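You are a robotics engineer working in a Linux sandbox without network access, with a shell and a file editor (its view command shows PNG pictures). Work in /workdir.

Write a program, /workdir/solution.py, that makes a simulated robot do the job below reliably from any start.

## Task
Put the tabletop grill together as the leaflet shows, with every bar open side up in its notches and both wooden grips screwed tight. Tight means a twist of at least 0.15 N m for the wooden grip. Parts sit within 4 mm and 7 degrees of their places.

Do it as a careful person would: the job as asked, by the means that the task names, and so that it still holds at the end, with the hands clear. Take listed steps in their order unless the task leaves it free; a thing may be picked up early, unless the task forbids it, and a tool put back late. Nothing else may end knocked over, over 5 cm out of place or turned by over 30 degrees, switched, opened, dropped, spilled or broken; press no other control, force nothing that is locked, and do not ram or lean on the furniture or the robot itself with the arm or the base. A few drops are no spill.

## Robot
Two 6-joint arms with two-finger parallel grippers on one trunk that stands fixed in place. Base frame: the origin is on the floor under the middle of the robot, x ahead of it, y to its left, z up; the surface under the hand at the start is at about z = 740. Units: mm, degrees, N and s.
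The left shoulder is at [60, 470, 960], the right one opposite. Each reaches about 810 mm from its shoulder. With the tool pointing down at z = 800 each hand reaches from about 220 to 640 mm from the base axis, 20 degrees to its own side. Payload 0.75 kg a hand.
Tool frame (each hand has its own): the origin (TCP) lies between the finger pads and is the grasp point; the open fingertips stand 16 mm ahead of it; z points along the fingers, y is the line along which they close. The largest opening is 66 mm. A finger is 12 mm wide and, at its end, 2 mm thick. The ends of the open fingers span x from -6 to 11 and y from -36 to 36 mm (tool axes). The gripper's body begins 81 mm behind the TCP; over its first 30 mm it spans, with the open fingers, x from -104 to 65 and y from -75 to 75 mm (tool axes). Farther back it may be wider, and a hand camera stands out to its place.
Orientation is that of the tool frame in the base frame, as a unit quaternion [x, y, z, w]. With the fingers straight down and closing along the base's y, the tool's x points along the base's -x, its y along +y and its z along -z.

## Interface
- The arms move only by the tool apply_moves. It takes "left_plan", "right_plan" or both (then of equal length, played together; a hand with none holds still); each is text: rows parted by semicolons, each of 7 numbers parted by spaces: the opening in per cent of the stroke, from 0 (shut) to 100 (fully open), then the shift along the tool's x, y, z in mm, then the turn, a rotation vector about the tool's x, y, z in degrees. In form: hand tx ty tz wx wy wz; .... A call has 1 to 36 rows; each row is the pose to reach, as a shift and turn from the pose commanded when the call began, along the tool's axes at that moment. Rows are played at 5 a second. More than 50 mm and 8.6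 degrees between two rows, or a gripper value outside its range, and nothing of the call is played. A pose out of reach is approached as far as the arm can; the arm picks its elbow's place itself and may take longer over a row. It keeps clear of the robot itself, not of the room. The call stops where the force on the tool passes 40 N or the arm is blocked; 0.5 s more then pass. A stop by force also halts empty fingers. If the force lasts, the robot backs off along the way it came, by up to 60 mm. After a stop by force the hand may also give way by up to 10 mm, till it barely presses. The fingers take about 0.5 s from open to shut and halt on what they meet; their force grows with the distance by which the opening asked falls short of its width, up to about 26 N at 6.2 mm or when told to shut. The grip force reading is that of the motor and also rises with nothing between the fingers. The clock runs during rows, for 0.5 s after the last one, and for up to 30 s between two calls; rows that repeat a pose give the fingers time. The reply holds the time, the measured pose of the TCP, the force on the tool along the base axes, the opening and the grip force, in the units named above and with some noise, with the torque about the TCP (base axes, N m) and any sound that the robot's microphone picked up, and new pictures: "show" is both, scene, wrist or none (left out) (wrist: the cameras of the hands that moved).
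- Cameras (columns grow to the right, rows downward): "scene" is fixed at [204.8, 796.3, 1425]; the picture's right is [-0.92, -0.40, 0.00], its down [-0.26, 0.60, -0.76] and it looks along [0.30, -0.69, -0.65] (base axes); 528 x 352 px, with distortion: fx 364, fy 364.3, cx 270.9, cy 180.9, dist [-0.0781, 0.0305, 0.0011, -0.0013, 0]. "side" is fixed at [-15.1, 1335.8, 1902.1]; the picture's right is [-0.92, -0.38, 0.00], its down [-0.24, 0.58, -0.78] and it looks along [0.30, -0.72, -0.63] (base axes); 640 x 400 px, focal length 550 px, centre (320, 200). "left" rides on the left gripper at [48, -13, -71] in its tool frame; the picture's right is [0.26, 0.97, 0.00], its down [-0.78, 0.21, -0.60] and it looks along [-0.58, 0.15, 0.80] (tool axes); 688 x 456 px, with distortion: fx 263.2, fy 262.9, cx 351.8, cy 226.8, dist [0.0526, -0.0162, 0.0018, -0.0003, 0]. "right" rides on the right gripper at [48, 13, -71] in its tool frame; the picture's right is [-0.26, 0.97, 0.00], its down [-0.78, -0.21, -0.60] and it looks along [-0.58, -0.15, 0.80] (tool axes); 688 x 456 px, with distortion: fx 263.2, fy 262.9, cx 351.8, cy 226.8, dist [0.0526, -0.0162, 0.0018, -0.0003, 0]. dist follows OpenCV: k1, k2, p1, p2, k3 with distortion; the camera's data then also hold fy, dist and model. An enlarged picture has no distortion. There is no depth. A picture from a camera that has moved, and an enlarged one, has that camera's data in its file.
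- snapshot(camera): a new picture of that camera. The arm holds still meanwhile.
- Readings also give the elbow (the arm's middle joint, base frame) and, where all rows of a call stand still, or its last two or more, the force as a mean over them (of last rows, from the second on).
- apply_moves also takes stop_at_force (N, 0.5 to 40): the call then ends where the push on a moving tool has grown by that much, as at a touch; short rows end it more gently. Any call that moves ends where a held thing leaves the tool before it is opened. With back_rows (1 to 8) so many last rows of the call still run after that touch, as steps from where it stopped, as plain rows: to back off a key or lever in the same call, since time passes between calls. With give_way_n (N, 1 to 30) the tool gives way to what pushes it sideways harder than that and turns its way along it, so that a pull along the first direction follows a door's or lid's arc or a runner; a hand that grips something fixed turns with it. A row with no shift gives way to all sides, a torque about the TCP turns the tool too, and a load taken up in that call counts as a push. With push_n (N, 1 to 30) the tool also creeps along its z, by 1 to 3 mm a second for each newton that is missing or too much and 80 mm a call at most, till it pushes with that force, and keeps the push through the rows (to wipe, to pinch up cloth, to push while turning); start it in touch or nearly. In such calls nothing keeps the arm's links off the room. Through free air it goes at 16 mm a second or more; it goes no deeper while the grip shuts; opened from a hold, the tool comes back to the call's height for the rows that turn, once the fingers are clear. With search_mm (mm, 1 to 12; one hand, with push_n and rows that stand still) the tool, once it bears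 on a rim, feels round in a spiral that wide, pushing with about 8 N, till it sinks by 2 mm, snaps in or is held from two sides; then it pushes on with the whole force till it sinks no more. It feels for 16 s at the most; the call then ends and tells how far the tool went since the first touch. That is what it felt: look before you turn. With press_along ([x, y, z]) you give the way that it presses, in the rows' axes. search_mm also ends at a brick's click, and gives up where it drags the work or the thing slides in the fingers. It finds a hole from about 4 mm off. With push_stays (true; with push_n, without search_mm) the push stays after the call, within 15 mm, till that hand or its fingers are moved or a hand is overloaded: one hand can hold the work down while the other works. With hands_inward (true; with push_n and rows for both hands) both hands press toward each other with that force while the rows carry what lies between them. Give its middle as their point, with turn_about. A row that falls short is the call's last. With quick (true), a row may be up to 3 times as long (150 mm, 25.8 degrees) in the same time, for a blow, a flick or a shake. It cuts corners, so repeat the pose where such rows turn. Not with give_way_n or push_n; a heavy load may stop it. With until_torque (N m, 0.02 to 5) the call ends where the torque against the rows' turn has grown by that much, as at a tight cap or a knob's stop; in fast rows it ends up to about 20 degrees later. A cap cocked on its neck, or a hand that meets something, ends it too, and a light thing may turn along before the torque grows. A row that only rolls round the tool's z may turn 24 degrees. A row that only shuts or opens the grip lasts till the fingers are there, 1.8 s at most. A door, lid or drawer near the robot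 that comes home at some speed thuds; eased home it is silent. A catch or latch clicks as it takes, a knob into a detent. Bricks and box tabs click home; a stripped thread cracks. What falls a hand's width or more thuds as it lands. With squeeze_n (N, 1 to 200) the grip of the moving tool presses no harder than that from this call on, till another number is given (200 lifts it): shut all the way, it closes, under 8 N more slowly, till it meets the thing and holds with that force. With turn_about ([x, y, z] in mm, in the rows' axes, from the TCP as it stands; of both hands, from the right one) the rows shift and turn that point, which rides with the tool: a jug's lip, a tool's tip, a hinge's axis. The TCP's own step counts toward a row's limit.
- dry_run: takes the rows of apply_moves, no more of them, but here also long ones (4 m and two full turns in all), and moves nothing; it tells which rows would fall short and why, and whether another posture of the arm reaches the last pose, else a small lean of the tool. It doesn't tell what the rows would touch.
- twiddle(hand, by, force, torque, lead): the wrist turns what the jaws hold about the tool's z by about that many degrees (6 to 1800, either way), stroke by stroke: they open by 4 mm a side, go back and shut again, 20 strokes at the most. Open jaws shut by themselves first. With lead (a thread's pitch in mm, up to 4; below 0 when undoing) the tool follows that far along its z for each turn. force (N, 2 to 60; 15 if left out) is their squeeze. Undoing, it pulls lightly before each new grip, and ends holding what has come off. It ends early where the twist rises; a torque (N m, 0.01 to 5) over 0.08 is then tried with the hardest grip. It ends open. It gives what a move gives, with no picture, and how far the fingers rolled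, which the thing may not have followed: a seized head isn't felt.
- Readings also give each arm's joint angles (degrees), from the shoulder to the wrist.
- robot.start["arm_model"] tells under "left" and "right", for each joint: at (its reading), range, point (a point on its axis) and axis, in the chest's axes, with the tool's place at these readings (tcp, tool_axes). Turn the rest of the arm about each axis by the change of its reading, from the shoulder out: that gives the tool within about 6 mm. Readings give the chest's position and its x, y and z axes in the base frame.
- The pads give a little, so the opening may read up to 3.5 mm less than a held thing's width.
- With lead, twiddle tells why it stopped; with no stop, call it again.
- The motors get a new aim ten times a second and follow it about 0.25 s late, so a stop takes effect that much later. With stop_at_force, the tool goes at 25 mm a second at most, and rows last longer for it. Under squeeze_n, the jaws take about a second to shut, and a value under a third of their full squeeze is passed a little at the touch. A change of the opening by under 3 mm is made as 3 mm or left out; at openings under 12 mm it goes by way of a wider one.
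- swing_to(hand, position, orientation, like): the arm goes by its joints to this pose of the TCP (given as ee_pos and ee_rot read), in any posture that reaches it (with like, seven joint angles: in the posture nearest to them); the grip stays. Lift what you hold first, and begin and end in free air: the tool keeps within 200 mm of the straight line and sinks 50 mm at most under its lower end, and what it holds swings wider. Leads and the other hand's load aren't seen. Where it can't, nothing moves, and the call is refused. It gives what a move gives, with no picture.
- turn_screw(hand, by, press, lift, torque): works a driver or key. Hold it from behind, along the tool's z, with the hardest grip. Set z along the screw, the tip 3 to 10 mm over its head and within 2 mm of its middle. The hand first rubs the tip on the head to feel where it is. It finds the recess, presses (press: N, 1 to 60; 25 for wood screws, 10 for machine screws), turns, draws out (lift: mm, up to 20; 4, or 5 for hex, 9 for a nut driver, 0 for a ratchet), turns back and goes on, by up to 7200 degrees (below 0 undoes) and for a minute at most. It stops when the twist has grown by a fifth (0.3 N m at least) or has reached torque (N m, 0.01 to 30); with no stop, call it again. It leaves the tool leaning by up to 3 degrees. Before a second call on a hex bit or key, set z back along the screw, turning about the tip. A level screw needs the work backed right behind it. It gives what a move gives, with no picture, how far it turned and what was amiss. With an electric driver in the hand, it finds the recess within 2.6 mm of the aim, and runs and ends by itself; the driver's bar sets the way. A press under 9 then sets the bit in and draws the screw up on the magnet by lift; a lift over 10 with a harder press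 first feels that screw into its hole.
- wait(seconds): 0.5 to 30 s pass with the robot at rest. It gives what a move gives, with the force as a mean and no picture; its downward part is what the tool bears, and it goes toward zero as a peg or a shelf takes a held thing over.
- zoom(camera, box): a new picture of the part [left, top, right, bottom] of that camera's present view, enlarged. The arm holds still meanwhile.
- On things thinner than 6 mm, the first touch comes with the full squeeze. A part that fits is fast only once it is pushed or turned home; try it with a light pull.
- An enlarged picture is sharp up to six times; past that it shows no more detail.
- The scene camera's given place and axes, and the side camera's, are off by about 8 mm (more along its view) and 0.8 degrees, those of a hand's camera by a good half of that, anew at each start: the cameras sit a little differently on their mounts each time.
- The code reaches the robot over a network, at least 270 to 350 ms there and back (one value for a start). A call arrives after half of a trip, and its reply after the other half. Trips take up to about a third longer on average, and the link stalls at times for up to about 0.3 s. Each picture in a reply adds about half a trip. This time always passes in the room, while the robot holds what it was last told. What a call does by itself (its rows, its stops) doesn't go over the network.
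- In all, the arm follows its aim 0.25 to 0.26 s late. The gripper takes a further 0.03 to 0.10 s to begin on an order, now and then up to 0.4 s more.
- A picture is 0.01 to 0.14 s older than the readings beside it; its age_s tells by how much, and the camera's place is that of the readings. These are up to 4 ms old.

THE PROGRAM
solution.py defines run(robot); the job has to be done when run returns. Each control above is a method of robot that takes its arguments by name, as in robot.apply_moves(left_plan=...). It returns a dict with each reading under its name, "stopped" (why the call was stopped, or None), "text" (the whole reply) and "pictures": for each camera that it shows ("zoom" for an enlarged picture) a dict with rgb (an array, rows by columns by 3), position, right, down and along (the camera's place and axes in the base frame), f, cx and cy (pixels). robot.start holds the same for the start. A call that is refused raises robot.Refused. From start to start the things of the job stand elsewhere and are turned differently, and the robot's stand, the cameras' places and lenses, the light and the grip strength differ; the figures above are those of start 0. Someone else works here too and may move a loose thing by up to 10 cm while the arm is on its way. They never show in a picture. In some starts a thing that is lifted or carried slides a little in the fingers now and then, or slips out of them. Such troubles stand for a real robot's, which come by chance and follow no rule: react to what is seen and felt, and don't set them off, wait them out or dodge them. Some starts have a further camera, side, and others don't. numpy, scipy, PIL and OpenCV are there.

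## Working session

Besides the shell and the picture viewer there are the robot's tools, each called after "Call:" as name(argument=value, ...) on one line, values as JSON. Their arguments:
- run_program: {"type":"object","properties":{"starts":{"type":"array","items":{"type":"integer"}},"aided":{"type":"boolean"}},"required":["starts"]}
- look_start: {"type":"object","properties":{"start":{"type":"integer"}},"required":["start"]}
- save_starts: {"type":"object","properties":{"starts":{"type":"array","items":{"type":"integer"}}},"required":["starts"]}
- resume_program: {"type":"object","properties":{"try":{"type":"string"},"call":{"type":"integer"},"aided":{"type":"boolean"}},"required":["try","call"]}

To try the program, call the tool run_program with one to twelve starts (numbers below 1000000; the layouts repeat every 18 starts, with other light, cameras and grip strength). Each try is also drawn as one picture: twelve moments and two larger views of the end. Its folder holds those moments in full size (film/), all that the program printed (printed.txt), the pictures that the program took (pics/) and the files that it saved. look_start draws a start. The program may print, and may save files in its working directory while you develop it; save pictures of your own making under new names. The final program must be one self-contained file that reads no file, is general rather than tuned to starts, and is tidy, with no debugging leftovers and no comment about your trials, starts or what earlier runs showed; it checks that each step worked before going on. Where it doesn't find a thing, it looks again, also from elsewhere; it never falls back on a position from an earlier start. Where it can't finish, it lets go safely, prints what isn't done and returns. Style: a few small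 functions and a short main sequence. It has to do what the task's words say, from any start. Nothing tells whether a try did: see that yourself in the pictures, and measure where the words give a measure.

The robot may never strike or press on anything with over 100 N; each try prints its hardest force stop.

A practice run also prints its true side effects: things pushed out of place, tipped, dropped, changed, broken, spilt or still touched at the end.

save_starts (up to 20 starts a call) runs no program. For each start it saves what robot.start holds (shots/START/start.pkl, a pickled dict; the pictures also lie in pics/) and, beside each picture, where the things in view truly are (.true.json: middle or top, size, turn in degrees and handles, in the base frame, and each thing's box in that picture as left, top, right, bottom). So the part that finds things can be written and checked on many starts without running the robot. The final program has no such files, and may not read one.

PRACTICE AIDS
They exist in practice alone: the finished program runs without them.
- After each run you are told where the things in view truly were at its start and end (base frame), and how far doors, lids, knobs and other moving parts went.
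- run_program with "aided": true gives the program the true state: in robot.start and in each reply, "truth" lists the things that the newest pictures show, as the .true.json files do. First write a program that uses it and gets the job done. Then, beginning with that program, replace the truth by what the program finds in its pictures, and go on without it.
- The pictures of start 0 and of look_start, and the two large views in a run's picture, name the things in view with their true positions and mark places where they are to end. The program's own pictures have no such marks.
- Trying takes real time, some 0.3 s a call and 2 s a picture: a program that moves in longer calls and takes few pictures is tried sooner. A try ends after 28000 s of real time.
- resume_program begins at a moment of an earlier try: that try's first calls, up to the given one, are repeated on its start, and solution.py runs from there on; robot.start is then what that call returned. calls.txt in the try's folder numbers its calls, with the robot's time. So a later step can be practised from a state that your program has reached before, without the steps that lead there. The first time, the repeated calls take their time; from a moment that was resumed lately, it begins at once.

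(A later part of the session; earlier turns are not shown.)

```bash
cd /workdir; cat src/c_vision.py src/d_world.py
```

```text
# ---------------------------------------------------------------- pictures

class Picture:
    """A hand camera's picture without distortion. Poses given to it are in the camera's axes."""

    def __init__(self, data):
        rgb, size = data["rgb"], data["rgb"].shape[1::-1]
        lens = np.array([[data["f"], 0, data["cx"]], [0, data.get("fy", data["f"]), data["cy"]], [0, 0, 1]])
        if "dist" in data:
            straight = cv2.getOptimalNewCameraMatrix(lens, np.array(data["dist"]), size, 0)[0]
            rgb, lens = cv2.undistort(rgb, lens, np.array(data["dist"]), None, straight), straight
        self.rgb, self.size, self.focal, self.centre = rgb, np.array(size), lens.diagonal()[:2], lens[:2, 2]
        self.log = cv2.GaussianBlur(np.log(rgb.astype(np.float32) + 20), (0, 0), 0.8)
        self.fields = {}

    def project(self, points):
        return self.focal * points[..., :2] / np.maximum(points[..., 2:], 1) + self.centre

    def shows(self, points, border=4):
        pixels = self.project(points)
        return (points[..., 2] > 20) & (pixels > border).all(-1) & (pixels < self.size - 1 - border).all(-1)

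    def at(self, image, pixels, border=cv2.BORDER_CONSTANT):
        """Reads an image at a table of pixels."""
        parts = np.array_split(pixels.astype(np.float32), 1 + len(pixels) // 30000)
        return np.concatenate([cv2.remap(image, part, None, cv2.INTER_LINEAR, borderMode=border) for part in parts])

    def normals(self, points, along):
        tangent = unit(self.project(points + 0.1 * along) - self.project(points))
        return tangent[..., ::-1] * (-1, 1)

    def field(self, blur):
        """How clearly an edge runs through each pixel, as a vector at twice the angle of its normal."""
        if not self.fields:
            gx, gy = (cv2.Sobel(self.log, cv2.CV_32F, *order) / 4 for order in ((1, 0), (0, 1)))
            doubled = np.dstack([(gx * gx - gy * gy).sum(2), (2 * gx * gy).sum(2)])
            self.fields[0] = unit(doubled) * np.clip((np.sqrt(norm(doubled, axis=2, keepdims=True)) - 0.03) / 0.2, 0, 1)
        if blur not in self.fields:
            self.fields[blur] = cv2.GaussianBlur(self.fields[0], (0, 0), blur)
        return self.fields[blur]

    def without(self, pixels):
        """A copy that is blind to the edges at these pixels."""
        blind, mask = copy.copy(self), np.zeros(self.size[::-1], np.uint8)
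        mask[tuple(np.round(pixels).astype(int).T[::-1])] = 1
        blind.fields = {0: self.field(0) * (1 - cv2.dilate(mask, np.ones((5, 5), np.uint8)))[..., None]}
        return blind

    def rate(self, pixels, normals, blur):
        """For each row of pixels, how well the picture's edges agree with the given normals."""
        doubled = np.stack([normals[..., 0] ** 2 - normals[..., 1] ** 2, 2 * normals.prod(-1)], -1)
        return (self.at(self.field(blur), pixels) * doubled.astype(np.float32)).sum(-1).mean(-1)

    def tint(self, points, weights):
        """How well the colours at each row of points suit a thing, from -1 to 1."""
        colours = self.at(self.log, self.project(points))
        return (np.clip(colours @ weights[:3] + weights[3], -1, 1) * self.shows(points)).mean(-1)

    def nearest_edges(self, pixels, normals, reach):
        """How far along its normal each pixel's nearest edge lies, and how clear it is (0 to 1)."""
        steps = np.arange(-reach - 2, reach + 3)
        across = pixels[:, None] + normals[:, None] * steps[:, None]
        profile = np.mean([self.at(self.log, across + t * normals[:, None, ::-1] * (1, -1), cv2.BORDER_REPLICATE)
                           for t in (-3, -1.5, 0, 1.5, 3)], 0)
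        slope = norm(profile[:, 2:] - profile[:, :-2], axis=2)
        peaks = (slope[:, 1:-1] >= slope[:, :-2]) & (slope[:, 1:-1] > slope[:, 2:])
        best = (np.minimum(slope[:, 1:-1], 0.3) * peaks * np.exp(-2 * (steps[2:-2] / reach) ** 2)).argmax(1)
        rows = np.arange(len(best))
        a, b, c = (slope[rows, best + k] for k in range(3))
        offset = steps[2:-2][best] + np.clip(0.5 * (a - c) / (a - 2 * b + c - 1e-9), -0.5, 0.5)
        return offset, np.clip((b - 0.025) / 0.1, 0, 1) * peaks[rows, best]

    def slopes(self, pose, points):
        """How the pixels of a shape's points move with a small step of the shape."""
        moved = carry(pose @ frame(1e-3 * np.eye(6)), points)
        return np.moveaxis(self.project(moved) - self.project(carry(pose, points)), 0, -1) * 1e3


def unhidden(picture, points, screens):
    """Indices of the points that the picture shows; screens are (shape, pose, margin) that may hide them."""
    shown = np.flatnonzero(picture.shows(points))
    for screen, place, margin in screens:
        own, eye = carry(inv(place), points[shown]), inv(place)[:3, 3]
        near = np.flatnonzero(norm(np.cross(unit(own - eye), screen.middle - eye), axis=1) < screen.radius + margin)
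        if len(near):
            shown = np.delete(shown, near[screen.hides(own[near], eye, margin)])
    return shown


def visible(picture, shape, pose, screens):
    shown = shape.seen_from(inv(pose)[:3, 3])
    return shown[unhidden(picture, carry(pose, shape.points[shown]), screens)]


def sweep(picture, shape, shown, pose, doubt):
    """Tries many poses drawn with the covariance doubt, then ever closer round the best ones."""
    shown = shown[:160]
    points, root = carry(pose, shape.points[shown]), np.linalg.cholesky(doubt)
    pixels, normals = picture.project(points), picture.normals(points, shape.along[shown] @ pose[:3, :3].T)
    moves = (picture.slopes(pose, shape.points[shown]) @ root).astype(np.float32)
    spread = np.sqrt((moves ** 2).sum((1, 2)).mean())
    draws, scale = np.zeros((1, 6)), 1.3
    while scale * spread > 0.5:
        blur = np.clip(np.round(scale * spread / 3) / 2, 0.5, 4)
        children = np.repeat(draws, (int(min(3000, 300 * spread)) if len(draws) == 1 else 750) // len(draws), 0)
        draws = np.concatenate([draws, children + scale * RANDOM.normal(size=children.shape)])
        shifted = pixels + (draws.astype(np.float32) @ moves.reshape(-1, 6).T).reshape(len(draws), -1, 2)
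        score = picture.rate(shifted, normals, blur)
        score -= 0.006 * abs(score.max()) * (draws ** 2).sum(1)
        draws, scale = draws[np.argsort(-score)[:25]], scale * 0.45
    return pose @ frame(root @ draws[0]), norm(moves @ draws[0], axis=1).mean()


def align(picture, shape, pose, doubt, screens=()):
    """Fits a shape's edges near a pose; None where too little of it shows."""
    start, prior, moved = pose, inv(doubt), np.inf
    for share in (1, 0.15, 0):
        if moved > 2:
            shown = visible(picture, shape, pose, screens)
        if len(shown) < 12:
            return None
        if share and moved > 8:
            pose, moved = sweep(picture, shape, shown, pose, share * doubt)
    for reach in (4, 3, 3):
        points = carry(pose, shape.points[shown])
        normals = picture.normals(points, shape.along[shown] @ pose[:3, :3].T)
        offset, clarity = picture.nearest_edges(picture.project(points), normals, reach)
        J = np.einsum("ni,nij->nj", normals, picture.slopes(pose, shape.points[shown]))
        scale = picture.focal[0] / points[:, 2]
        trust, step = clarity * np.minimum(1, 0.6 * scale) / (6 + scale ** 2), np.zeros(6)
        for _ in range(3):
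            weight = trust / (1 + ((offset - J @ step) / (0.4 * reach)) ** 2) ** 2
            information, pull = J.T @ (J * weight[:, None]), J.T @ (weight * offset)
            step = solve(information + prior, pull - prior @ step_of(inv(start) @ pose))
        pose = pose @ frame(step)
    met = clarity * (abs(offset - J @ step) < 1 + 0.15 * scale)
    return Fit(pose, met.mean(), len(shown), information, pull - information @ step)


# ---------------------------------------------------------------- what is known of arms and things

FINGERS = finger_shape()
OPEN = 66.0


@functools.lru_cache(None)
def gripper_shape(width, solids=None):
    return Shape(gripper_solids(width)[:solids], spacing=50)


def variance(spread):
    return np.diag(np.square(np.array(spread, float)))


class Arm:
    """An arm's readings and errors: offsets of its six joints, of its base and of its camera."""

    def __init__(self, name, start):
        self.name, self.side = name, 1 if name == "right" else -1
        self.errors, self.slot, self.mount = np.zeros(18), None, camera_mount(self.side)
        self.aim, self.sense, self.trim, self.opening, self.held = None, np.zeros(6), np.zeros((2, 6)), OPEN, None
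        self.sample = Picture(start["pictures"][name])
        self.read(start)
        self.bias = (self.given_tool(start["pictures"][name]) - forward(self.side, self.q))[:3, 3]

    def read(self, reply):
        """The joint readings are coarse, so the finer reading of the tool's place sharpens them."""
        q = np.delete(reply[self.name + "_joint angles"], 2)
        tcp = forward(self.side, q)[:3, 3]
        J = (adjoint(shift(*-tcp)) @ jacobian(self.side, q))[3:]
        self.q = q + np.linalg.pinv(J) @ (reply[self.name + "_ee_pos"] - tcp)
        self.width = reply[self.name + "_grip_width"]

    def given_tool(self, data):
        axes = Rotation.from_matrix(np.column_stack([data["right"], data["down"], data["along"]]))
        return frame([*axes.as_rotvec() / DEG, *data["position"]]) @ inv(self.mount)

    def base(self):
        return shift(*shoulder(self.side)) @ frame(self.errors[6:12]) @ shift(*-shoulder(self.side))

    def tool(self, q=None):
        """Where the tool truly is at these joint readings."""
        return self.base() @ forward(self.side, (self.q if q is None else q) + self.errors[:6])

    def joints(self, tool):
        """The joint readings at which the tool truly is at this pose."""
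        return inverse(self.side, inv(self.base()) @ tool) - self.errors[:6]

    def lens(self):
        return self.mount @ frame(self.errors[12:])

    def tool_slopes(self, q):
        return np.hstack([jacobian(self.side, q + self.errors[:6]), adjoint(shift(*shoulder(self.side))), np.zeros((6, 6))])

    def first_doubt(self):
        """The hand may be turned by some degrees against its reading, but is shifted by some millimetres only."""
        doubt = variance([1.2, 0.8, 0.8, 2.5, 2, 2.5, 0.15, 0.15, 0.05, 2, 2, 1.2, 0.5, 0.5, 0.5, 4, 4, 8])
        middle = shift(400, -100 * self.side, 800)
        G = (adjoint(inv(middle)) @ self.tool_slopes(inverse(self.side, middle @ turn("y", 180))))[3:]
        return inv(inv(doubt) + G.T @ G / 5 ** 2)


class Thing:
    """pose is in the base frame, in the tool's axes while an arm holds the thing, and None while it is lost."""

    def __init__(self, kind):
        self.kind, self.shape = kind, kind.shape
        self.pose, self.holder, self.grasp, self.slot, self.done = None, None, None, None, False

    def where(self):
        return self.holder.tool() @ self.pose if self.holder else self.pose


View = collections.namedtuple("View", "picture arm q width")


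def camera_of(view):
    return view.arm.tool(view.q) @ view.arm.lens()


class World:
    """A Kalman filter over the errors of both arms and the poses of all things."""

    def __init__(self, robot, arms, things):
        self.robot, self.arms, self.things, self.barriers = robot, arms, things, []
        self.box, self.board, self.rack = things[:3]
        ends = np.cumsum([18] * len(arms) + [6] * len(things))
        for member, first, end in zip(arms + things, [0, *ends], ends):
            member.slot = slice(first, end)
        self.doubt = np.eye(ends[-1])
        for arm in arms:
            self.doubt[arm.slot, arm.slot] = arm.first_doubt()

    def known(self, *but):
        return [thing for thing in self.things if thing.pose is not None and thing not in but]

    def other(self, arm):
        return self.arms[arm is self.arms[0]]

    def save(self):
        return self.doubt.copy(), [arm.errors.copy() for arm in self.arms], [thing.pose for thing in self.things]

    def restore(self, saved):
        self.doubt = saved[0].copy()
        for arm, errors in zip(self.arms, saved[1]):
            arm.errors = errors.copy()
        for thing, pose in zip(self.things, saved[2]):
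            thing.pose = pose

    def put(self, thing, pose, spread):
        """Starts anew on a thing's pose; spread is along the base's axes, or the tool's for a held thing."""
        thing.pose = pose
        self.doubt[thing.slot] = self.doubt[:, thing.slot] = 0
        self.loosen(thing, spread)

    def loosen(self, thing, spread):
        self.doubt[thing.slot, thing.slot] += self.own_axes(thing, spread)

    def drift(self, arm, travelled):
        """An arm's errors are not quite the same in another posture."""
        joints = slice(arm.slot.start, arm.slot.start + 6)
        self.doubt[joints, joints] += variance([0.03, 0.04, 0.04, 0.1, 0.1, 0.1]) * min(1, travelled.max() / 40)

    def own_axes(self, thing, spread):
        middle = carry(thing.pose, thing.shape.middle[None])[0]
        A = adjoint(inv(thing.pose) @ shift(*middle))
        return A @ variance(spread) @ A.T

    def relative(self, view, thing):
        """A thing's pose in a view, and how it depends on all unknowns."""
        camera, G = camera_of(view), np.zeros((6, len(self.doubt)))
        place = view.arm.tool(view.q) @ thing.pose if thing.holder is view.arm else thing.where()
        A = adjoint(inv(place))
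        G[:, thing.slot] = np.eye(6)
        G[:, view.arm.slot][:, 12:] = -A @ adjoint(camera)
        if thing.holder is not view.arm:
            G[:, view.arm.slot] -= A @ view.arm.tool_slopes(view.q)
            if thing.holder:
                G[:, thing.holder.slot] += A @ thing.holder.tool_slopes(thing.holder.q)
        return inv(camera) @ place, G

    def screens(self, view, thing):
        """Whatever may stand between the camera and a thing."""
        back = inv(camera_of(view))
        hands = [(gripper_shape(round(view.width), 2), inv(view.arm.lens()), 1.0)]
        hands += [(gripper_shape(round(arm.width)), back @ arm.tool(), 3.0) for arm in self.arms if arm is not view.arm]
        return hands + [(other.shape, back @ other.where(), -0.3) for other in self.known(thing)]

    def fit(self, view, thing, spread):
        pose, G = self.relative(view, thing)
        doubt = G @ self.doubt @ G.T + self.own_axes(thing, spread)
        return align(view.picture, thing.shape, pose, doubt, self.screens(view, thing))

    def learn(self, view, thing, fit, spread=None):
        """Takes a fit in. One that contradicts what was known shows that the thing has moved by up to spread."""
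        H, noise, total = fit.information, self.own_axes(thing, (0.05, 0.05, 0.05, 0.2, 0.2, 0.2)), 0
        pose, G = self.relative(view, thing)
        gap = step_of(inv(pose) @ fit.pose)
        if spread and gap @ solve(np.eye(6) + H @ (G @ self.doubt @ G.T + noise), H @ gap) > 20:
            self.loosen(thing, spread)
        for _ in range(3):
            gain = self.doubt @ G.T @ inv(np.eye(6) + H @ (G @ self.doubt @ G.T + noise))
            change = gain @ (fit.pull + H @ (gap + (G * total).sum(1))) - total
            total = total + change
            for arm in self.arms:
                arm.errors += change[arm.slot]
            for other in self.known():
                other.pose = other.pose @ frame(change[other.slot])
            shrink = gain @ H @ G @ self.doubt
            pose, G = self.relative(view, thing)
            gap = step_of(inv(pose) @ fit.pose)
        self.doubt -= (shrink + shrink.T) / 2

    def learn_mount(self, arm, pictures):
        """The fingers alone stay sharp in the mean of an arm's pictures."""
        picture = copy.copy(pictures[0])
        picture.log, picture.fields = np.log(np.mean([np.exp(p.log) for p in pictures], 0)), {}
        mount = slice(arm.slot.start + 12, arm.slot.stop)
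        A = adjoint(arm.mount)
        fit = max((align(picture, FINGERS, inv(arm.mount @ shift(z=z)), A @ self.doubt[mount, mount] @ A.T)
                   for z in (-8, 0, 8)), key=lambda fit: fit.quality)
        arm.errors[12:] = step_of(inv(fit.pose @ arm.mount))
        self.doubt[mount, mount] = variance((0.25, 0.25, 0.25, 0.35, 0.35, 0.4))
        return fit.quality > 0.65
```

```bash
cd /workdir; cat src/e_parts.py src/f_search.py
```

```text
# ---------------------------------------------------------------- the parts and their places

Kind = collections.namedtuple("Kind", "name shape tint core least stances spins grasps seats", defaults=[(), ()])
Grasp = collections.namedtuple("Grasp", "tool opening width cost")

GREY, RED, YELLOW = np.array([-6, 0, 6, 2.3]), np.array([3, -3, 0, -1.9]), np.array([-4, 8, -4, -0.6])
ONE_WAY, BOTH_WAYS, ALL_ROUND = turn("z", [0]), turn("z", [0, 180]), turn("z", np.arange(0, 360, 15))
RACK_SEATS, HOLDER_SEATS, PEG_SEATS = shift(0, np.arange(-90, 91, 30), 14.5), shift(0, [56, 94], 8), shift(125, [-35, -85], 8)


def loaded(carrier, part, seats):
    return Shape(carrier.solids + [carry(seat, solid) for seat in seats for solid in part.solids], spacing=6)


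def pinches(offsets, ys, z, opening, width, cost=0):
    """Grasps across a long part with the fingertips at height z; the hand may lean along the part."""
    return [Grasp(shift(x, y, z) @ turn("y", 180 + lean) @ shift(-4, 0, -16), opening, width,
                  cost + (lean / 25) ** 2 + 1.5 * (x / max(offsets)) ** 2)
            for x in offsets for y in ys for lean in range(-40, 41, 8)]


def round_grasps(z, depth, leans, opening, width):
    """Grasps across a round part's axis at height z, with the fingertips depth beyond that point."""
    return [Grasp(shift(z=z) @ turn("y", 180 + lean) @ shift(-3 * (lean != 0), 0, depth - 16), opening, width, 0)
            for lean in leans]


def along(half, y, z):
    return block(np.linspace(-half, half, 8 // len(y)), y, [z])


BOX = Kind("firebox", FIREBOX, GREY, along(100, (-30, 65), 60), 0.5, ONE_WAY, ONE_WAY)
PARTS_BOARD = Kind("parts board", loaded(BOARD, BEARER, HOLDER_SEATS), GREY, along(110, (56, 94), 26), 0.4, ONE_WAY, ONE_WAY)
BAR_RACK = Kind("bar rack", loaded(RACK, BAR, RACK_SEATS), GREY, along(70, (-60, 60), 24), 0.4, ONE_WAY, BOTH_WAYS)
COAL_PAN = Kind("coal pan", PAN, GREY, along(72, (-25, 25), 10), 0.52, ONE_WAY, BOTH_WAYS,
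                pinches((-8, 0, 8), [0], 20, 22, 5.6), shift([0], 17.5, 50))
GREASE_CUP = Kind("grease cup", CUP, RED, block((-9, 9), (-9, 9), (8, 26)), 0.25, turn("y", [0, 90]), ALL_ROUND,
                  round_grasps(26, 6, (0, 12, -12, 24, -24, 36, -36), 46, 34) + round_grasps(17, 6, (45, -45, 90, -90), 46, 34),
                  shift([0], -78.5, 19))
GREASE_GUTTER = Kind("grease gutter", GUTTER, GREY, along(95, [0], 8), 0.55, turn("x", [0, 90]), BOTH_WAYS,
                     pinches((-40, -20, 0, 20, 40), (-10.2, 10.2), 6, 11, 1.6), shift([0], -70, 78.3))
NOTCHED_BEARER = Kind("bearer", BEARER, GREY, along(115, [0], 18), 0.42, turn("x", [0, 90]), BOTH_WAYS,
                      pinches((-30, -15, 0, 15, 30), [0], 14, 18, 4), shift(0, [67.5, -32.5], 72))
GRILL_BAR = Kind("bar", BAR, GREY, along(80, [0], 9), 0.55, turn("x", [0, 61, 90, 180]), BOTH_WAYS,
                 pinches((-30, -15, 0, 15, 30), [0], 8.5, 24, 16) + pinches((-20, 0, 20), (-7.35, 7.35), 9, 11, 1.3, 8),
                 shift(np.arange(-90, 91, 30), 17.5, 100) @ turn("z", 90))
WOODEN_GRIP = Kind("wooden grip", GRIP, YELLOW, circle(0, 0, 4, 9, 8)[1:], 0.42, turn("y", [0, 90]), ALL_ROUND,
                   round_grasps(43, 6, [0], 38, 27.6) + round_grasps(36, 7, (25, -25, 40, -40, 50, -50, 65, -65, 90, -90), 38, 27.6),
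                   shift([-168, 168], 0, 17))
LEAFLET_ORDER = (COAL_PAN, GREASE_CUP, GREASE_GUTTER, NOTCHED_BEARER, GRILL_BAR, WOODEN_GRIP)


# ---------------------------------------------------------------- searching

FAR = 650
SLACK, SEATED, ANYHOW = (0.1, 0.1, 0.1, 0.4, 0.4, 0.4), (1.5, 1.5, 1, 2, 2, 1), (6, 6, 4, 6, 6, 4)
LEVEL, FLAT = (0.02, 0.02, 2, 8, 8, 0.05), (0.7, 0.7, 4, 6, 6, 0.7)


class Relief:
    """The height of whatever stands on the table, on a grid of one millimetre."""

    def __init__(self, solids):
        self.maps = {0: np.full((1600, 1000), TABLE, np.float32)}
        for solid in sorted(solids, key=lambda solid: solid[:, 2].max()):
            cv2.fillConvexPoly(self.maps[0], cv2.convexHull(self.cells(solid)), solid[:, 2].max())

    @staticmethod
    def cells(points):
        return np.clip(points[..., :2] + (0.5, 800.5), 0, (999, 1599)).astype(np.int32)

    def room(self, points, margin=0):
        """How far each row of points could sink if all that stands there were wider by margin."""
        if margin not in self.maps:
            self.maps[margin] = cv2.dilate(self.maps[0], cv2.getStructuringElement(cv2.MORPH_ELLIPSE, (2 * margin + 1,) * 2))
        cells = self.cells(points)
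        return (points[..., 2] - self.maps[margin][cells[..., 1], cells[..., 0]]).min(-1)


def relief_of(things, solids=()):
    return Relief([carry(thing.pose, s) for thing in things if not thing.holder for s in thing.shape.solids] + list(solids))


def lowered(relief, shape, poses):
    """The poses at which a shape comes to rest when it is let down from the given ones."""
    return shift(z=-relief.room(carry(poses, shape.skin[::1 + len(shape.skin) // 60]))) @ poses


def edge_scores(picture, shape, poses, blur):
    """A rough match of many poses: it takes all edges that face the camera as seen."""
    some = slice(500 if shape.smooth.mean() > 0.5 else 200)
    ray = -(poses[:, None, :3, 3] @ poses[:, :3, :3]) - shape.points[some]
    a, b = (ray * shape.n1[some]).sum(2), (ray * shape.n2[some]).sum(2)
    facing = np.where(shape.smooth[some], a * b < 0, np.maximum(a, b) >= 0)
    points = carry(poses, shape.points[some])
    normals = picture.normals(points, shape.along[some] @ np.swapaxes(poses[:, :3, :3], 1, 2))
    return picture.rate(picture.project(points), normals * facing[..., None], blur) / (facing.mean(1) + 1e-3)


def unexplained(world, view):
    """The view's picture without the edges of the things that are known."""
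    points = [np.zeros((0, 3))]
    for thing in world.known():
        pose = world.relative(view, thing)[0]
        points.append(carry(pose, thing.shape.points[visible(view.picture, thing.shape, pose, world.screens(view, thing))]))
    return view.picture.without(view.picture.project(np.concatenate(points)))


def contrast(picture, kind, poses):
    """How much the colour inside a thing at each pose suits it, and that round it does not."""
    middle, half = kind.core.mean(0), np.ptp(kind.core, axis=0) / 2 + 12 + kind.shape.radius / 6
    rim = middle + half * np.delete(block((-1, 0, 1), (-1, 0, 1), [0]), 4, 0)
    return picture.tint(carry(poses, kind.core), kind.tint) - 0.5 * picture.tint(carry(poses, rim), kind.tint)


def starting_poses(world, view, kind, relief, area):
    """Resting poses within an area (x, y, radius) at which the picture has the colour of a kind of thing."""
    picture, back, middle, radius = view.picture, inv(camera_of(view)), kind.core.mean(0), kind.shape.radius
    x, y = grid(*(c + np.arange(-area[2], area[2], 3 + radius / 40) for c in area[:2]))
    spots = np.column_stack([x, y, middle[2] - relief.room(np.column_stack([x, y, 0 * x])[:, None])])
    probes = [[0, 0, 0]] if radius < 150 else circle(0, 0, 0, 20, 6)
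    spots = spots[picture.tint(carry(back, spots[:, None] + probes), kind.tint) > (0.05 if radius < 150 else -0.3)]
    spots = spots[unhidden(picture, carry(back, spots), world.screens(view, None))]
    yaws = np.arange(0, 360, max(3.6, 400 / radius))
    turns = np.concatenate([turn("z", yaws[yaws < 360 / (len(kind.spins) if stance[2, 2] > 0.9 else 1)]) @ stance
                            for stance in kind.stances]) @ shift(*-middle)
    poses = [turns[:0]]
    for level in (spots[:, 2] < TABLE + middle[2] + 20, spots[:, 2] >= TABLE + middle[2] + 20):
        if level.any():
            tints = np.array([contrast(picture, kind, back @ shift(*spots[level].T) @ T) for T in turns])
            j, i = np.unravel_index(np.argsort(-(tints + 0.2 * RANDOM.random(tints.shape)).ravel())[:3000], tints.shape)
            poses.append(shift(*spots[level][i].T) @ turns[j])
    return np.concatenate(poses)


def guesses(world, view, kind, area):
    """A few unlike resting poses that suit the picture's colours and unexplained edges best."""
    picture, back, shape = unexplained(world, view), inv(camera_of(view)), kind.shape
    relief = relief_of(world.known() if kind.grasps else [])
    poses, found = starting_poses(world, view, kind, relief, area), []
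    scale = picture.focal[0] / norm(carry(back, np.array([[*area[:2], TABLE]])))
    for size in (3, 2, 1, 1) if len(poses) else ():
        poses = lowered(relief, shape, poses)
        scores = edge_scores(picture, shape, back @ poses, np.ceil(size * scale * 2.5) / 2)
        found = distinct(poses, scores * (1 + picture.tint(carry(back @ poses, kind.core), kind.tint)), shape, 8 * size, 12 / size)
        pivots = np.repeat([pose @ shift(*shape.middle) for _, pose in found], 60, 0)
        steps = RANDOM.normal(size=(4, len(pivots))) * size * (np.arange(len(pivots)) % 60 > 0)
        places = shift(*pivots[:, :3, 3].T)
        poses = shift(*steps[:2] * 0.7) @ places @ turn("z", steps[2] * 50 / shape.radius) @ inv(places) @ pivots
        poses = poses @ shift(steps[3] * shape.high[0] / 25) @ shift(*-shape.middle)
    return found[:3]


def distinct(poses, scores, shape, count, apart):
    """The best poses with their scores, leaving out those close to a better one."""
    ends = carry(poses, np.array([shape.middle, shape.high]))
    scores, found = scores.copy(), []
    while len(found) < count and scores.max() > -9:
        best = scores.argmax()
        found.append((scores[best], poses[best]))
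        scores[norm(ends - ends[best], axis=2).max(1) < apart] = -9
    return found


def confirm(world, thing, pose, spread, views):
    """Places a thing and refines its pose in the views that show much of it; returns the evidence for it."""
    world.put(thing, pose, spread)
    marks = []
    for view in views:
        pose = world.relative(view, thing)[0]
        fit = norm(pose[:3, 3]) < FAR and view.picture.shows(carry(pose, thing.kind.core)).any() and world.fit(view, thing, SLACK)
        if fit and fit.count > 0.35 * len(thing.shape.seen_from(inv(pose)[:3, 3])):
            marks.append((fit.count, fit.quality, view.picture.tint(carry(fit.pose, thing.kind.core)[None], thing.kind.tint)[0]))
            if fit.quality > 0.8 * thing.kind.least:
                world.learn(view, thing, fit)
    count, quality, tint = np.reshape(marks, (-1, 3)).T
    if not marks or tint.mean() < 0 or count @ (quality - thing.kind.least) < 0 or overlaps(world, thing):
        return 0
    return count @ (quality - 0.8 * thing.kind.least)


def overlaps(world, thing):
    """Whether a thing would take the room of another of its own sort, part or board."""
    points = carry(thing.pose, thing.shape.skin[::10])
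    for other in world.known(thing):
        own = carry(inv(other.where()), points)
        if bool(other.kind.grasps) == bool(thing.kind.grasps) and ((own > other.shape.low) & (own < other.shape.high)).all(1).mean() > 0.15:
            return True
    return False


def hunt(world, thing, trials, views):
    """Settles on the best of the trials, each a pose, its spread and the view to begin with. True if one suits."""
    thing.pose = None
    before = world.save()
    best = (0, before)
    for pose, spread, first in trials:
        evidence = confirm(world, thing, pose, spread, [first] + [view for view in views if view is not first])
        if evidence > best[0]:
            best = (evidence, world.save())
        world.restore(before)
    world.restore(best[1])
    return thing.pose is not None


def lies_flat(relief, shape, poses):
    """Whether all that is under a shape is level with its underside."""
    points = carry(poses, shape.skin[::1 + len(shape.skin) // 60])
    points[..., 2] = points[..., 2].min(-1, keepdims=True)
    return abs(relief.room(points[..., None, :])).max(-1) < 1.5


def trials_in(world, views, kind, area):
    relief = relief_of(world.known())
    found = [(score, pose, view) for view in views for score, pose in guesses(world, view, kind, area)]
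    found.sort(key=lambda guess: -guess[0])
    return [(pose, LEVEL if not kind.grasps else FLAT if lies_flat(relief, kind.shape, pose) else ANYHOW, view)
            for score, pose, view in found if score > (0.6 if kind.grasps else 0.35) * found[0][0]]


def observe(world, view):
    """Refines the known things that a view shows, and returns those that it bears out."""
    matched = []
    for thing in world.known():
        fit = norm(world.relative(view, thing)[0][:3, 3]) < FAR and world.fit(view, thing, SLACK)
        if fit and fit.count > 25 and fit.quality > thing.kind.least:
            world.learn(view, thing, fit, (2, 2, 2, 3, 3, 2) if thing.kind.grasps else (0, 0, 1, 3, 3, 0))
            matched.append(thing)
    return matched
```

```bash
cd /workdir; cat src/g_motion.py src/h_look.py
```

```text
# ---------------------------------------------------------------- moving

HOME = np.array([10, -20, 100, 0, 90, 0.0])
HAND_BALLS = np.array([[0, 0, -200, 55], [0, 0, -145, 55], [0, 0, -95, 80], [-85, 0, -115, 42], [55, 0, -80, 38],
                       [0, 0, -45, 62], [0, 0, 0, 40]])


class Trouble(Exception):
    """A step that did not go as planned."""


@functools.lru_cache(None)
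def hand_points(width):
    solids = gripper_solids(width)
    return np.concatenate([skin(solids[:2], 4), skin(solids[2:], 14)])


def bulk(arm):
    """Points on the hand and on what it holds, in the tool's axes."""
    if arm.held:
        return np.concatenate([hand_points(round(arm.width)), carry(arm.held.pose, arm.held.shape.skin)])
    return hand_points(round(max(arm.width, arm.opening)))


def obstacles(world, *but):
    return relief_of(world.known(*but), world.barriers)


def balls(arm, q):
    """Spheres round the forearm, the hand and what it holds."""
    frames, own = links(arm.side, q), HAND_BALLS
    if arm.held:
        own = np.concatenate([own, np.insert(carry(arm.held.pose, arm.held.kind.core), 3, 25, 1)])
    forearm = shift(z=np.arange(0, 300, 60))[:, :3, 3]
    return np.concatenate([carry(frames[2], forearm), carry(frames[5], own[:, :3])], -2), np.r_[[45] * 5, own[:, 3]]


def arm_gap(arm, q, other, other_q):
    (a, ra), (b, rb) = balls(arm, q), balls(other, other_q)
    return (norm(a[..., :, None, :] - b[..., None, :, :], axis=-1) - ra[:, None] - rb).min((-1, -2))


def take_readings(world, reply):
    for arm in world.arms:
        arm.read(reply)
    return reply


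def lead(arm, q, sense):
    """How far ahead of each joint its aim lies while it turns in this sense. The shoulder's grows with its load."""
    load = 0.68 * np.sin((q[1] + 11) * DEG) + 0.41 * np.sin((q[1] + q[2]) * DEG)
    play, sag = arm.trim + [[0.13, 0.47 + 0.78 * load, 0.4, 0.17, 0.17, 0.12], [0, 1.68 * load, 0.33, 0, 0.1, 0]]
    return sense * play - sag


def swing(world, arm, q):
    """Goes to joint angles by the robot's own means, after which the commanded pose is known."""
    aim = q + lead(arm, q, 0)
    T = forward(arm.side, aim)
    reply = world.robot.swing_to(hand=arm.name, position=T[:3, 3].tolist(), like=np.insert(q, 2, 0).tolist(),
                                 orientation=Rotation.from_matrix(T[:3, :3]).as_quat().tolist())
    take_readings(world, reply)
    arm.aim, arm.sense = arm.q.copy() if reply["stopped"] else aim, np.zeros(6)


def command(world, arm, aims, **options):
    """Sends joint aims as rows; returns why the robot stopped, if it did."""
    for first in range(0, len(aims), 22):
        part = np.array(aims[first:first + 22])
        steps = step_of(inv(forward(arm.side, arm.aim)) @ forward(arm.side, part))
        rows = ";".join(" ".join(f"{v:.3f}" for v in (arm.opening / OPEN * 100, *step[3:], *step[:3])) for step in steps)
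        reply = take_readings(world, world.robot.apply_moves(**{arm.name + "_plan": rows}, **options))
        arm.aim = arm.q.copy() if reply["stopped"] else part[-1]
        if reply["stopped"]:
            return reply["stopped"]


def between(arm, start, end, stride=45.0):
    """Joint angles on the way from start to end, at most stride apart."""
    T = forward(arm.side, np.linspace(start, end, 9))
    steps = step_of(inv(T[:-1]) @ T[1:])
    count = 8 * max(norm(steps[:, 3:], axis=1).max() / stride, norm(steps[:, :3], axis=1).max() / 7.5)
    return list(np.linspace(start, end, int(count) + 2)[1:])


def follow(world, arm, path, onward=False, **options):
    """Goes along joint angles, each joint led by as much as it trails. onward builds on the lead that it has now."""
    at, aims = arm.q, [arm.aim]
    extra = onward * (arm.aim - at - lead(arm, at, arm.sense))
    for q in path:
        moves = abs(q - at) > 0.03
        arm.sense, at = np.where(moves, np.sign(q - at), arm.sense), np.where(moves, q, at)
        aims += between(arm, aims[-1], at + lead(arm, at, arm.sense) + extra)
    world.drift(arm, abs(np.diff([arm.q, *path], axis=0)).sum(0))
    stopped = command(world, arm, aims[1:] + aims[-1:] * (not onward), **options)
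    if stopped:
        arm.sense = np.zeros(6)
        raise Trouble(stopped)


def line(arm, start, end, stride):
    step = step_of(inv(start) @ end)
    count = int(max(norm(step[3:]) / stride, norm(step[:3]) / 5)) + 1
    return list(arm.joints(start @ frame(np.outer(np.arange(1, count + 1) / count, step))))


def nudge(world, arm, tool, marks):
    """A short step that brings marks (tool axes) to where they are at a tool pose; the big joints turn back only for much."""
    points, twists, weights = carry(arm.tool(), marks), arm.tool_slopes(arm.q)[:, :6].T, (1, 1, 0.5)
    J = ((np.cross(twists[:, None, :3] * DEG, points) + twists[:, None, 3:]) * weights).reshape(6, -1).T
    error = ((carry(tool, marks) - points) * weights).ravel()
    step = np.linalg.lstsq(J, error, rcond=None)[0]
    free = (step * arm.sense >= 0) | (abs(step) > (0, 0.6, 0.5, 0, 0, 0))
    follow(world, arm, [arm.q + np.linalg.lstsq(J * free, error, rcond=None)[0]], onward=True)


def settle(world, arm, tool, marks, within):
    """Corrects in free air until the marks are at their places."""
    for _ in range(4):
        if norm((carry(arm.tool(), marks) - carry(tool, marks)) * (1, 1, 0.3), axis=1).max() < within:
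            break
        nudge(world, arm, tool, marks)


def way(world, arm, goal):
    """The lowest clear path to joint angles: straight up, across by the joints, straight down."""
    relief, points, ends = obstacles(world), bulk(arm), arm.tool(np.array([arm.q, goal]))
    heights = (0, 25, 50, 80, 120, 170, 230, 300)
    for up, down in sorted(itertools.product(heights, heights), key=sum):
        rise = line(arm, ends[0], shift(z=up) @ ends[0], 15) if up else [arm.q]
        fall = line(arm, ends[1], shift(z=down) @ ends[1], 25)[::-1] if down else []
        across = between(arm, rise[-1], (fall + [goal])[0], 15)
        path = rise + across[2::3] + fall + [goal]
        if joint_room(np.array(path)).min() > -6 and relief.room(carry(arm.tool(np.array(rise[-1:] + across)), points), 10).min() > 12:
            return path
    raise Trouble("no clear way")


def travel(world, arm, goal):
    other = world.other(arm)
    path = way(world, arm, goal)
    if arm_gap(arm, np.array(path), other, other.q).min() < 15 and norm(other.q - HOME) > 5:
        follow(world, other, way(world, other, HOME))
    follow(world, arm, path)
    miss = (arm.q - goal).clip(-0.5, 0.5) * (abs(path[0] - goal) > 3)
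    arm.trim += 0.15 * np.array([-arm.sense * miss, miss])


def set_opening(world, arm, opening, **options):
    """Lets the arm go slack where it is and moves the fingers."""
    arm.opening, arm.sense = opening, 0.5 * arm.sense
    command(world, arm, [arm.q + lead(arm, arm.q, arm.sense)] * 2, **options)


# ---------------------------------------------------------------- looking

def viewpoint(world, arm, points, distances, elevations, unlike=(), thing=None):
    """Joint angles from which a hand camera sees the points well, and from another side than the directions unlike."""
    count, centre, other = 4000, points.mean(0), world.other(arm)
    azimuth, spin = RANDOM.uniform(-180, 180, (2, count))
    distance, elevation, pitch = (RANDOM.uniform(*ends, count) for ends in (distances, elevations, (14, 28)))
    cameras = (shift(*centre) @ turn("z", azimuth) @ turn("y", 90 - elevation) @ shift(z=distance) @ turn("x", 180)
               @ turn("z", spin) @ turn("x", -pitch))
    q = arm.joints(cameras @ inv(arm.lens()))
    costs = abs(q - arm.q).max(1) / 300 + abs(q[:, 3]) / 200 + distance / 500
    for direction in unlike:
        costs += np.maximum(0, unit(cameras[:, :3, 3] - centre) @ direction) ** 3
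    costs[(joint_room(q) < 3) | (arm_gap(arm, q, other, other.q) < 25)] = np.inf
    relief, best = obstacles(world), (np.inf, None)
    for k in np.argsort(costs)[:150]:
        hand = carry(arm.tool(q[k]), bulk(arm))
        if costs[k] < best[0] and relief.room(hand, 10) > 25 and hand[:, 0].min() > 110:
            view = View(arm.sample, arm, q[k], arm.width)
            seen = unhidden(view.picture, carry(inv(camera_of(view)), points), world.screens(view, thing))
            best = min(best, (costs[k] + 3 * (1 - len(seen) / len(points)), k))
    return None if best[1] is None else q[best[1]]


def take_picture(world, arm, points=None):
    """A picture by a hand camera, enlarged round the points if some are given."""
    take_readings(world, world.robot.wait(seconds=0.5))
    if points is None:
        data = world.robot.snapshot(camera=arm.name)["pictures"][arm.name]
    else:
        pixels = arm.sample.project(carry(inv(arm.tool() @ arm.lens()), points)).clip(0, arm.sample.size)
        size = arm.sample.size * np.clip(((np.ptp(pixels, axis=0) + 24) / arm.sample.size).max(), 0.2, 0.9)
        corner = ((pixels.min(0) + pixels.max(0) - size) / 2).clip(0, arm.sample.size - size)
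        data = world.robot.zoom(camera=arm.name, box=np.r_[corner, corner + size].round().tolist())["pictures"]["zoom"]
    return View(Picture(data), arm, inverse(arm.side, shift(*-arm.bias) @ arm.given_tool(data)), arm.width)


def sight(view, point):
    return unit(camera_of(view)[:3, 3] - point)


def patch(x, y, radius):
    return np.concatenate([circle(x, y, TABLE + 30, r, 8)[1:] for r in (radius / 2, radius)])


def look_over(world, arm, area, earlier, enlarge=True):
    """A view of an area (x, y, radius) of the table, from another side than the earlier views."""
    points = patch(*area)
    unlike = [sight(view, points.mean(0)) for view in earlier]
    q = viewpoint(world, arm, points, (1.2 * area[2] + 130, 1.6 * area[2] + 240), (45, 85), unlike)
    if q is None:
        return []
    travel(world, arm, q)
    return [take_picture(world, arm, points if enlarge else None)]


def free_seats(world, kind):
    """Places made for a kind of part, on the boards or in the grill."""
    boards = [(world.box, kind.seats), (world.rack, RACK_SEATS if kind is GRILL_BAR else ()),
              (world.board, HOLDER_SEATS if kind is NOTCHED_BEARER else PEG_SEATS if kind is WOODEN_GRIP else ())]
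    seats = [board.pose @ seat for board, seats in boards if board.pose is not None for seat in seats]
    return [seat for seat in seats if not any(is_at(thing, seat, 10) for thing in world.known() if thing.kind is kind)]


def is_at(thing, place, within):
    """Whether a thing sits within so many millimetres, and twice as many degrees, of a place."""
    if thing.pose is None or thing.holder:
        return False
    step = step_of(inv(place @ shift(*thing.shape.middle)) @ thing.pose @ thing.kind.spins @ shift(*thing.shape.middle))
    ends = step[:, :3] * np.maximum(0.5, np.array([0, 1, 1]) * thing.shape.high[0] * DEG) * (1, 1, len(thing.kind.spins) < 3)
    return bool(((norm(step[:, 3:], axis=1) < within) & (norm(ends, axis=1) < within) & (abs(step[:, 2]) < 20)).any())


def search(world, things, views, area):
    """Tries to find lost parts in the views, first in their seats and then anywhere in an area."""
    for anywhere in (False, True):
        failed = []
        for thing in things:
            if thing.pose is None and not any(kind is thing.kind for kind in failed):
                trials = (trials_in(world, views[-1:], thing.kind, area) if anywhere
                          else [(seat, SEATED, views[-1]) for seat in free_seats(world, thing.kind)])
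                if not hunt(world, thing, trials, views):
                    failed.append(thing.kind)


def find(world, things, places):
    """Looks for lost parts round the given places, each from two sides, and then all over the table."""
    everywhere = [(x, y, 170) for x in (340, 560) for y in range(-500, 501, 200)]
    everywhere.sort(key=lambda area: min(np.hypot(area[0] - x, area[1] - y) for x, y, _ in places))
    for area in places + everywhere:
        arm, views = world.arms[int(area[1] < 0)], []
        for _ in range(2):
            if all(thing.pose is not None for thing in things):
                return
            for view in look_over(world, arm, area, views):
                views.append(view)
                observe(world, view)
                search(world, things, views, (*area[:2], area[2] + 60))


def find_boards(world, views):
    """The boards are told apart by what lies on them; as a row of bars also matches one place on, the bare outline decides."""
    for board, bare in zip(world.things, (FIREBOX, BOARD, RACK)):
        before = world.save()
        if board.pose is None and hunt(world, board, trials_in(world, views, board.kind, (480, 0, 560)), views):
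            board.shape, rough = bare, board.pose
            if bare is RACK:
                world.restore(before)
                hunt(world, board, [(rough @ shift(y=y), LEVEL, view) for y in (-30, 0, 30) for view in views], views)
    return all(board.pose is not None for board in world.things[:3])


def survey(world):
    """Learns how the cameras sit and finds the firebox, the boards and the parts."""
    world.barriers = [block((150, 999), (-800, 800), (TABLE, 860)), block((620, 999), (-800, 800), (TABLE, 1010))]
    for arm in world.arms:
        swing(world, arm, HOME)
    views = []
    for attempt in range(3):
        for arm in world.arms:
            own = [view for view in views if view.arm is arm]
            for y in (0, 380, 0, 330):
                own += look_over(world, arm, (480, -y * arm.side, 170), own[-2::-2], enlarge=False)
            views = [view for view in views if view.arm is not arm] + own
            if world.box.pose is None:
                world.learn_mount(arm, [view.picture for view in own])
        if find_boards(world, views):
            break
    if world.box.pose is None:
        raise Trouble("the firebox is not to be seen")
    world.barriers = leaflet_room(world.box)
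    parts = world.things[3:]
    for thing in parts:
        hunt(world, thing, [(seat, SEATED, views[0]) for seat in free_seats(world, thing.kind)[len(thing.kind.seats):]], views)
    find(world, parts, [(*board.pose[:2, 3], 180) for board in world.known()[1:3]])


def leaflet_room(box):
    """Steps that enclose the leaflet, which leans back behind the firebox."""
    x, y = carry(box.pose, FIREBOX.corners)[:, 0].max() + 55, box.pose[1, 3]
    return [block((x + 30 * k, 999), (y - 250, y + 250), (TABLE, TABLE + 52 * (k + 1))) for k in range(5)]
```

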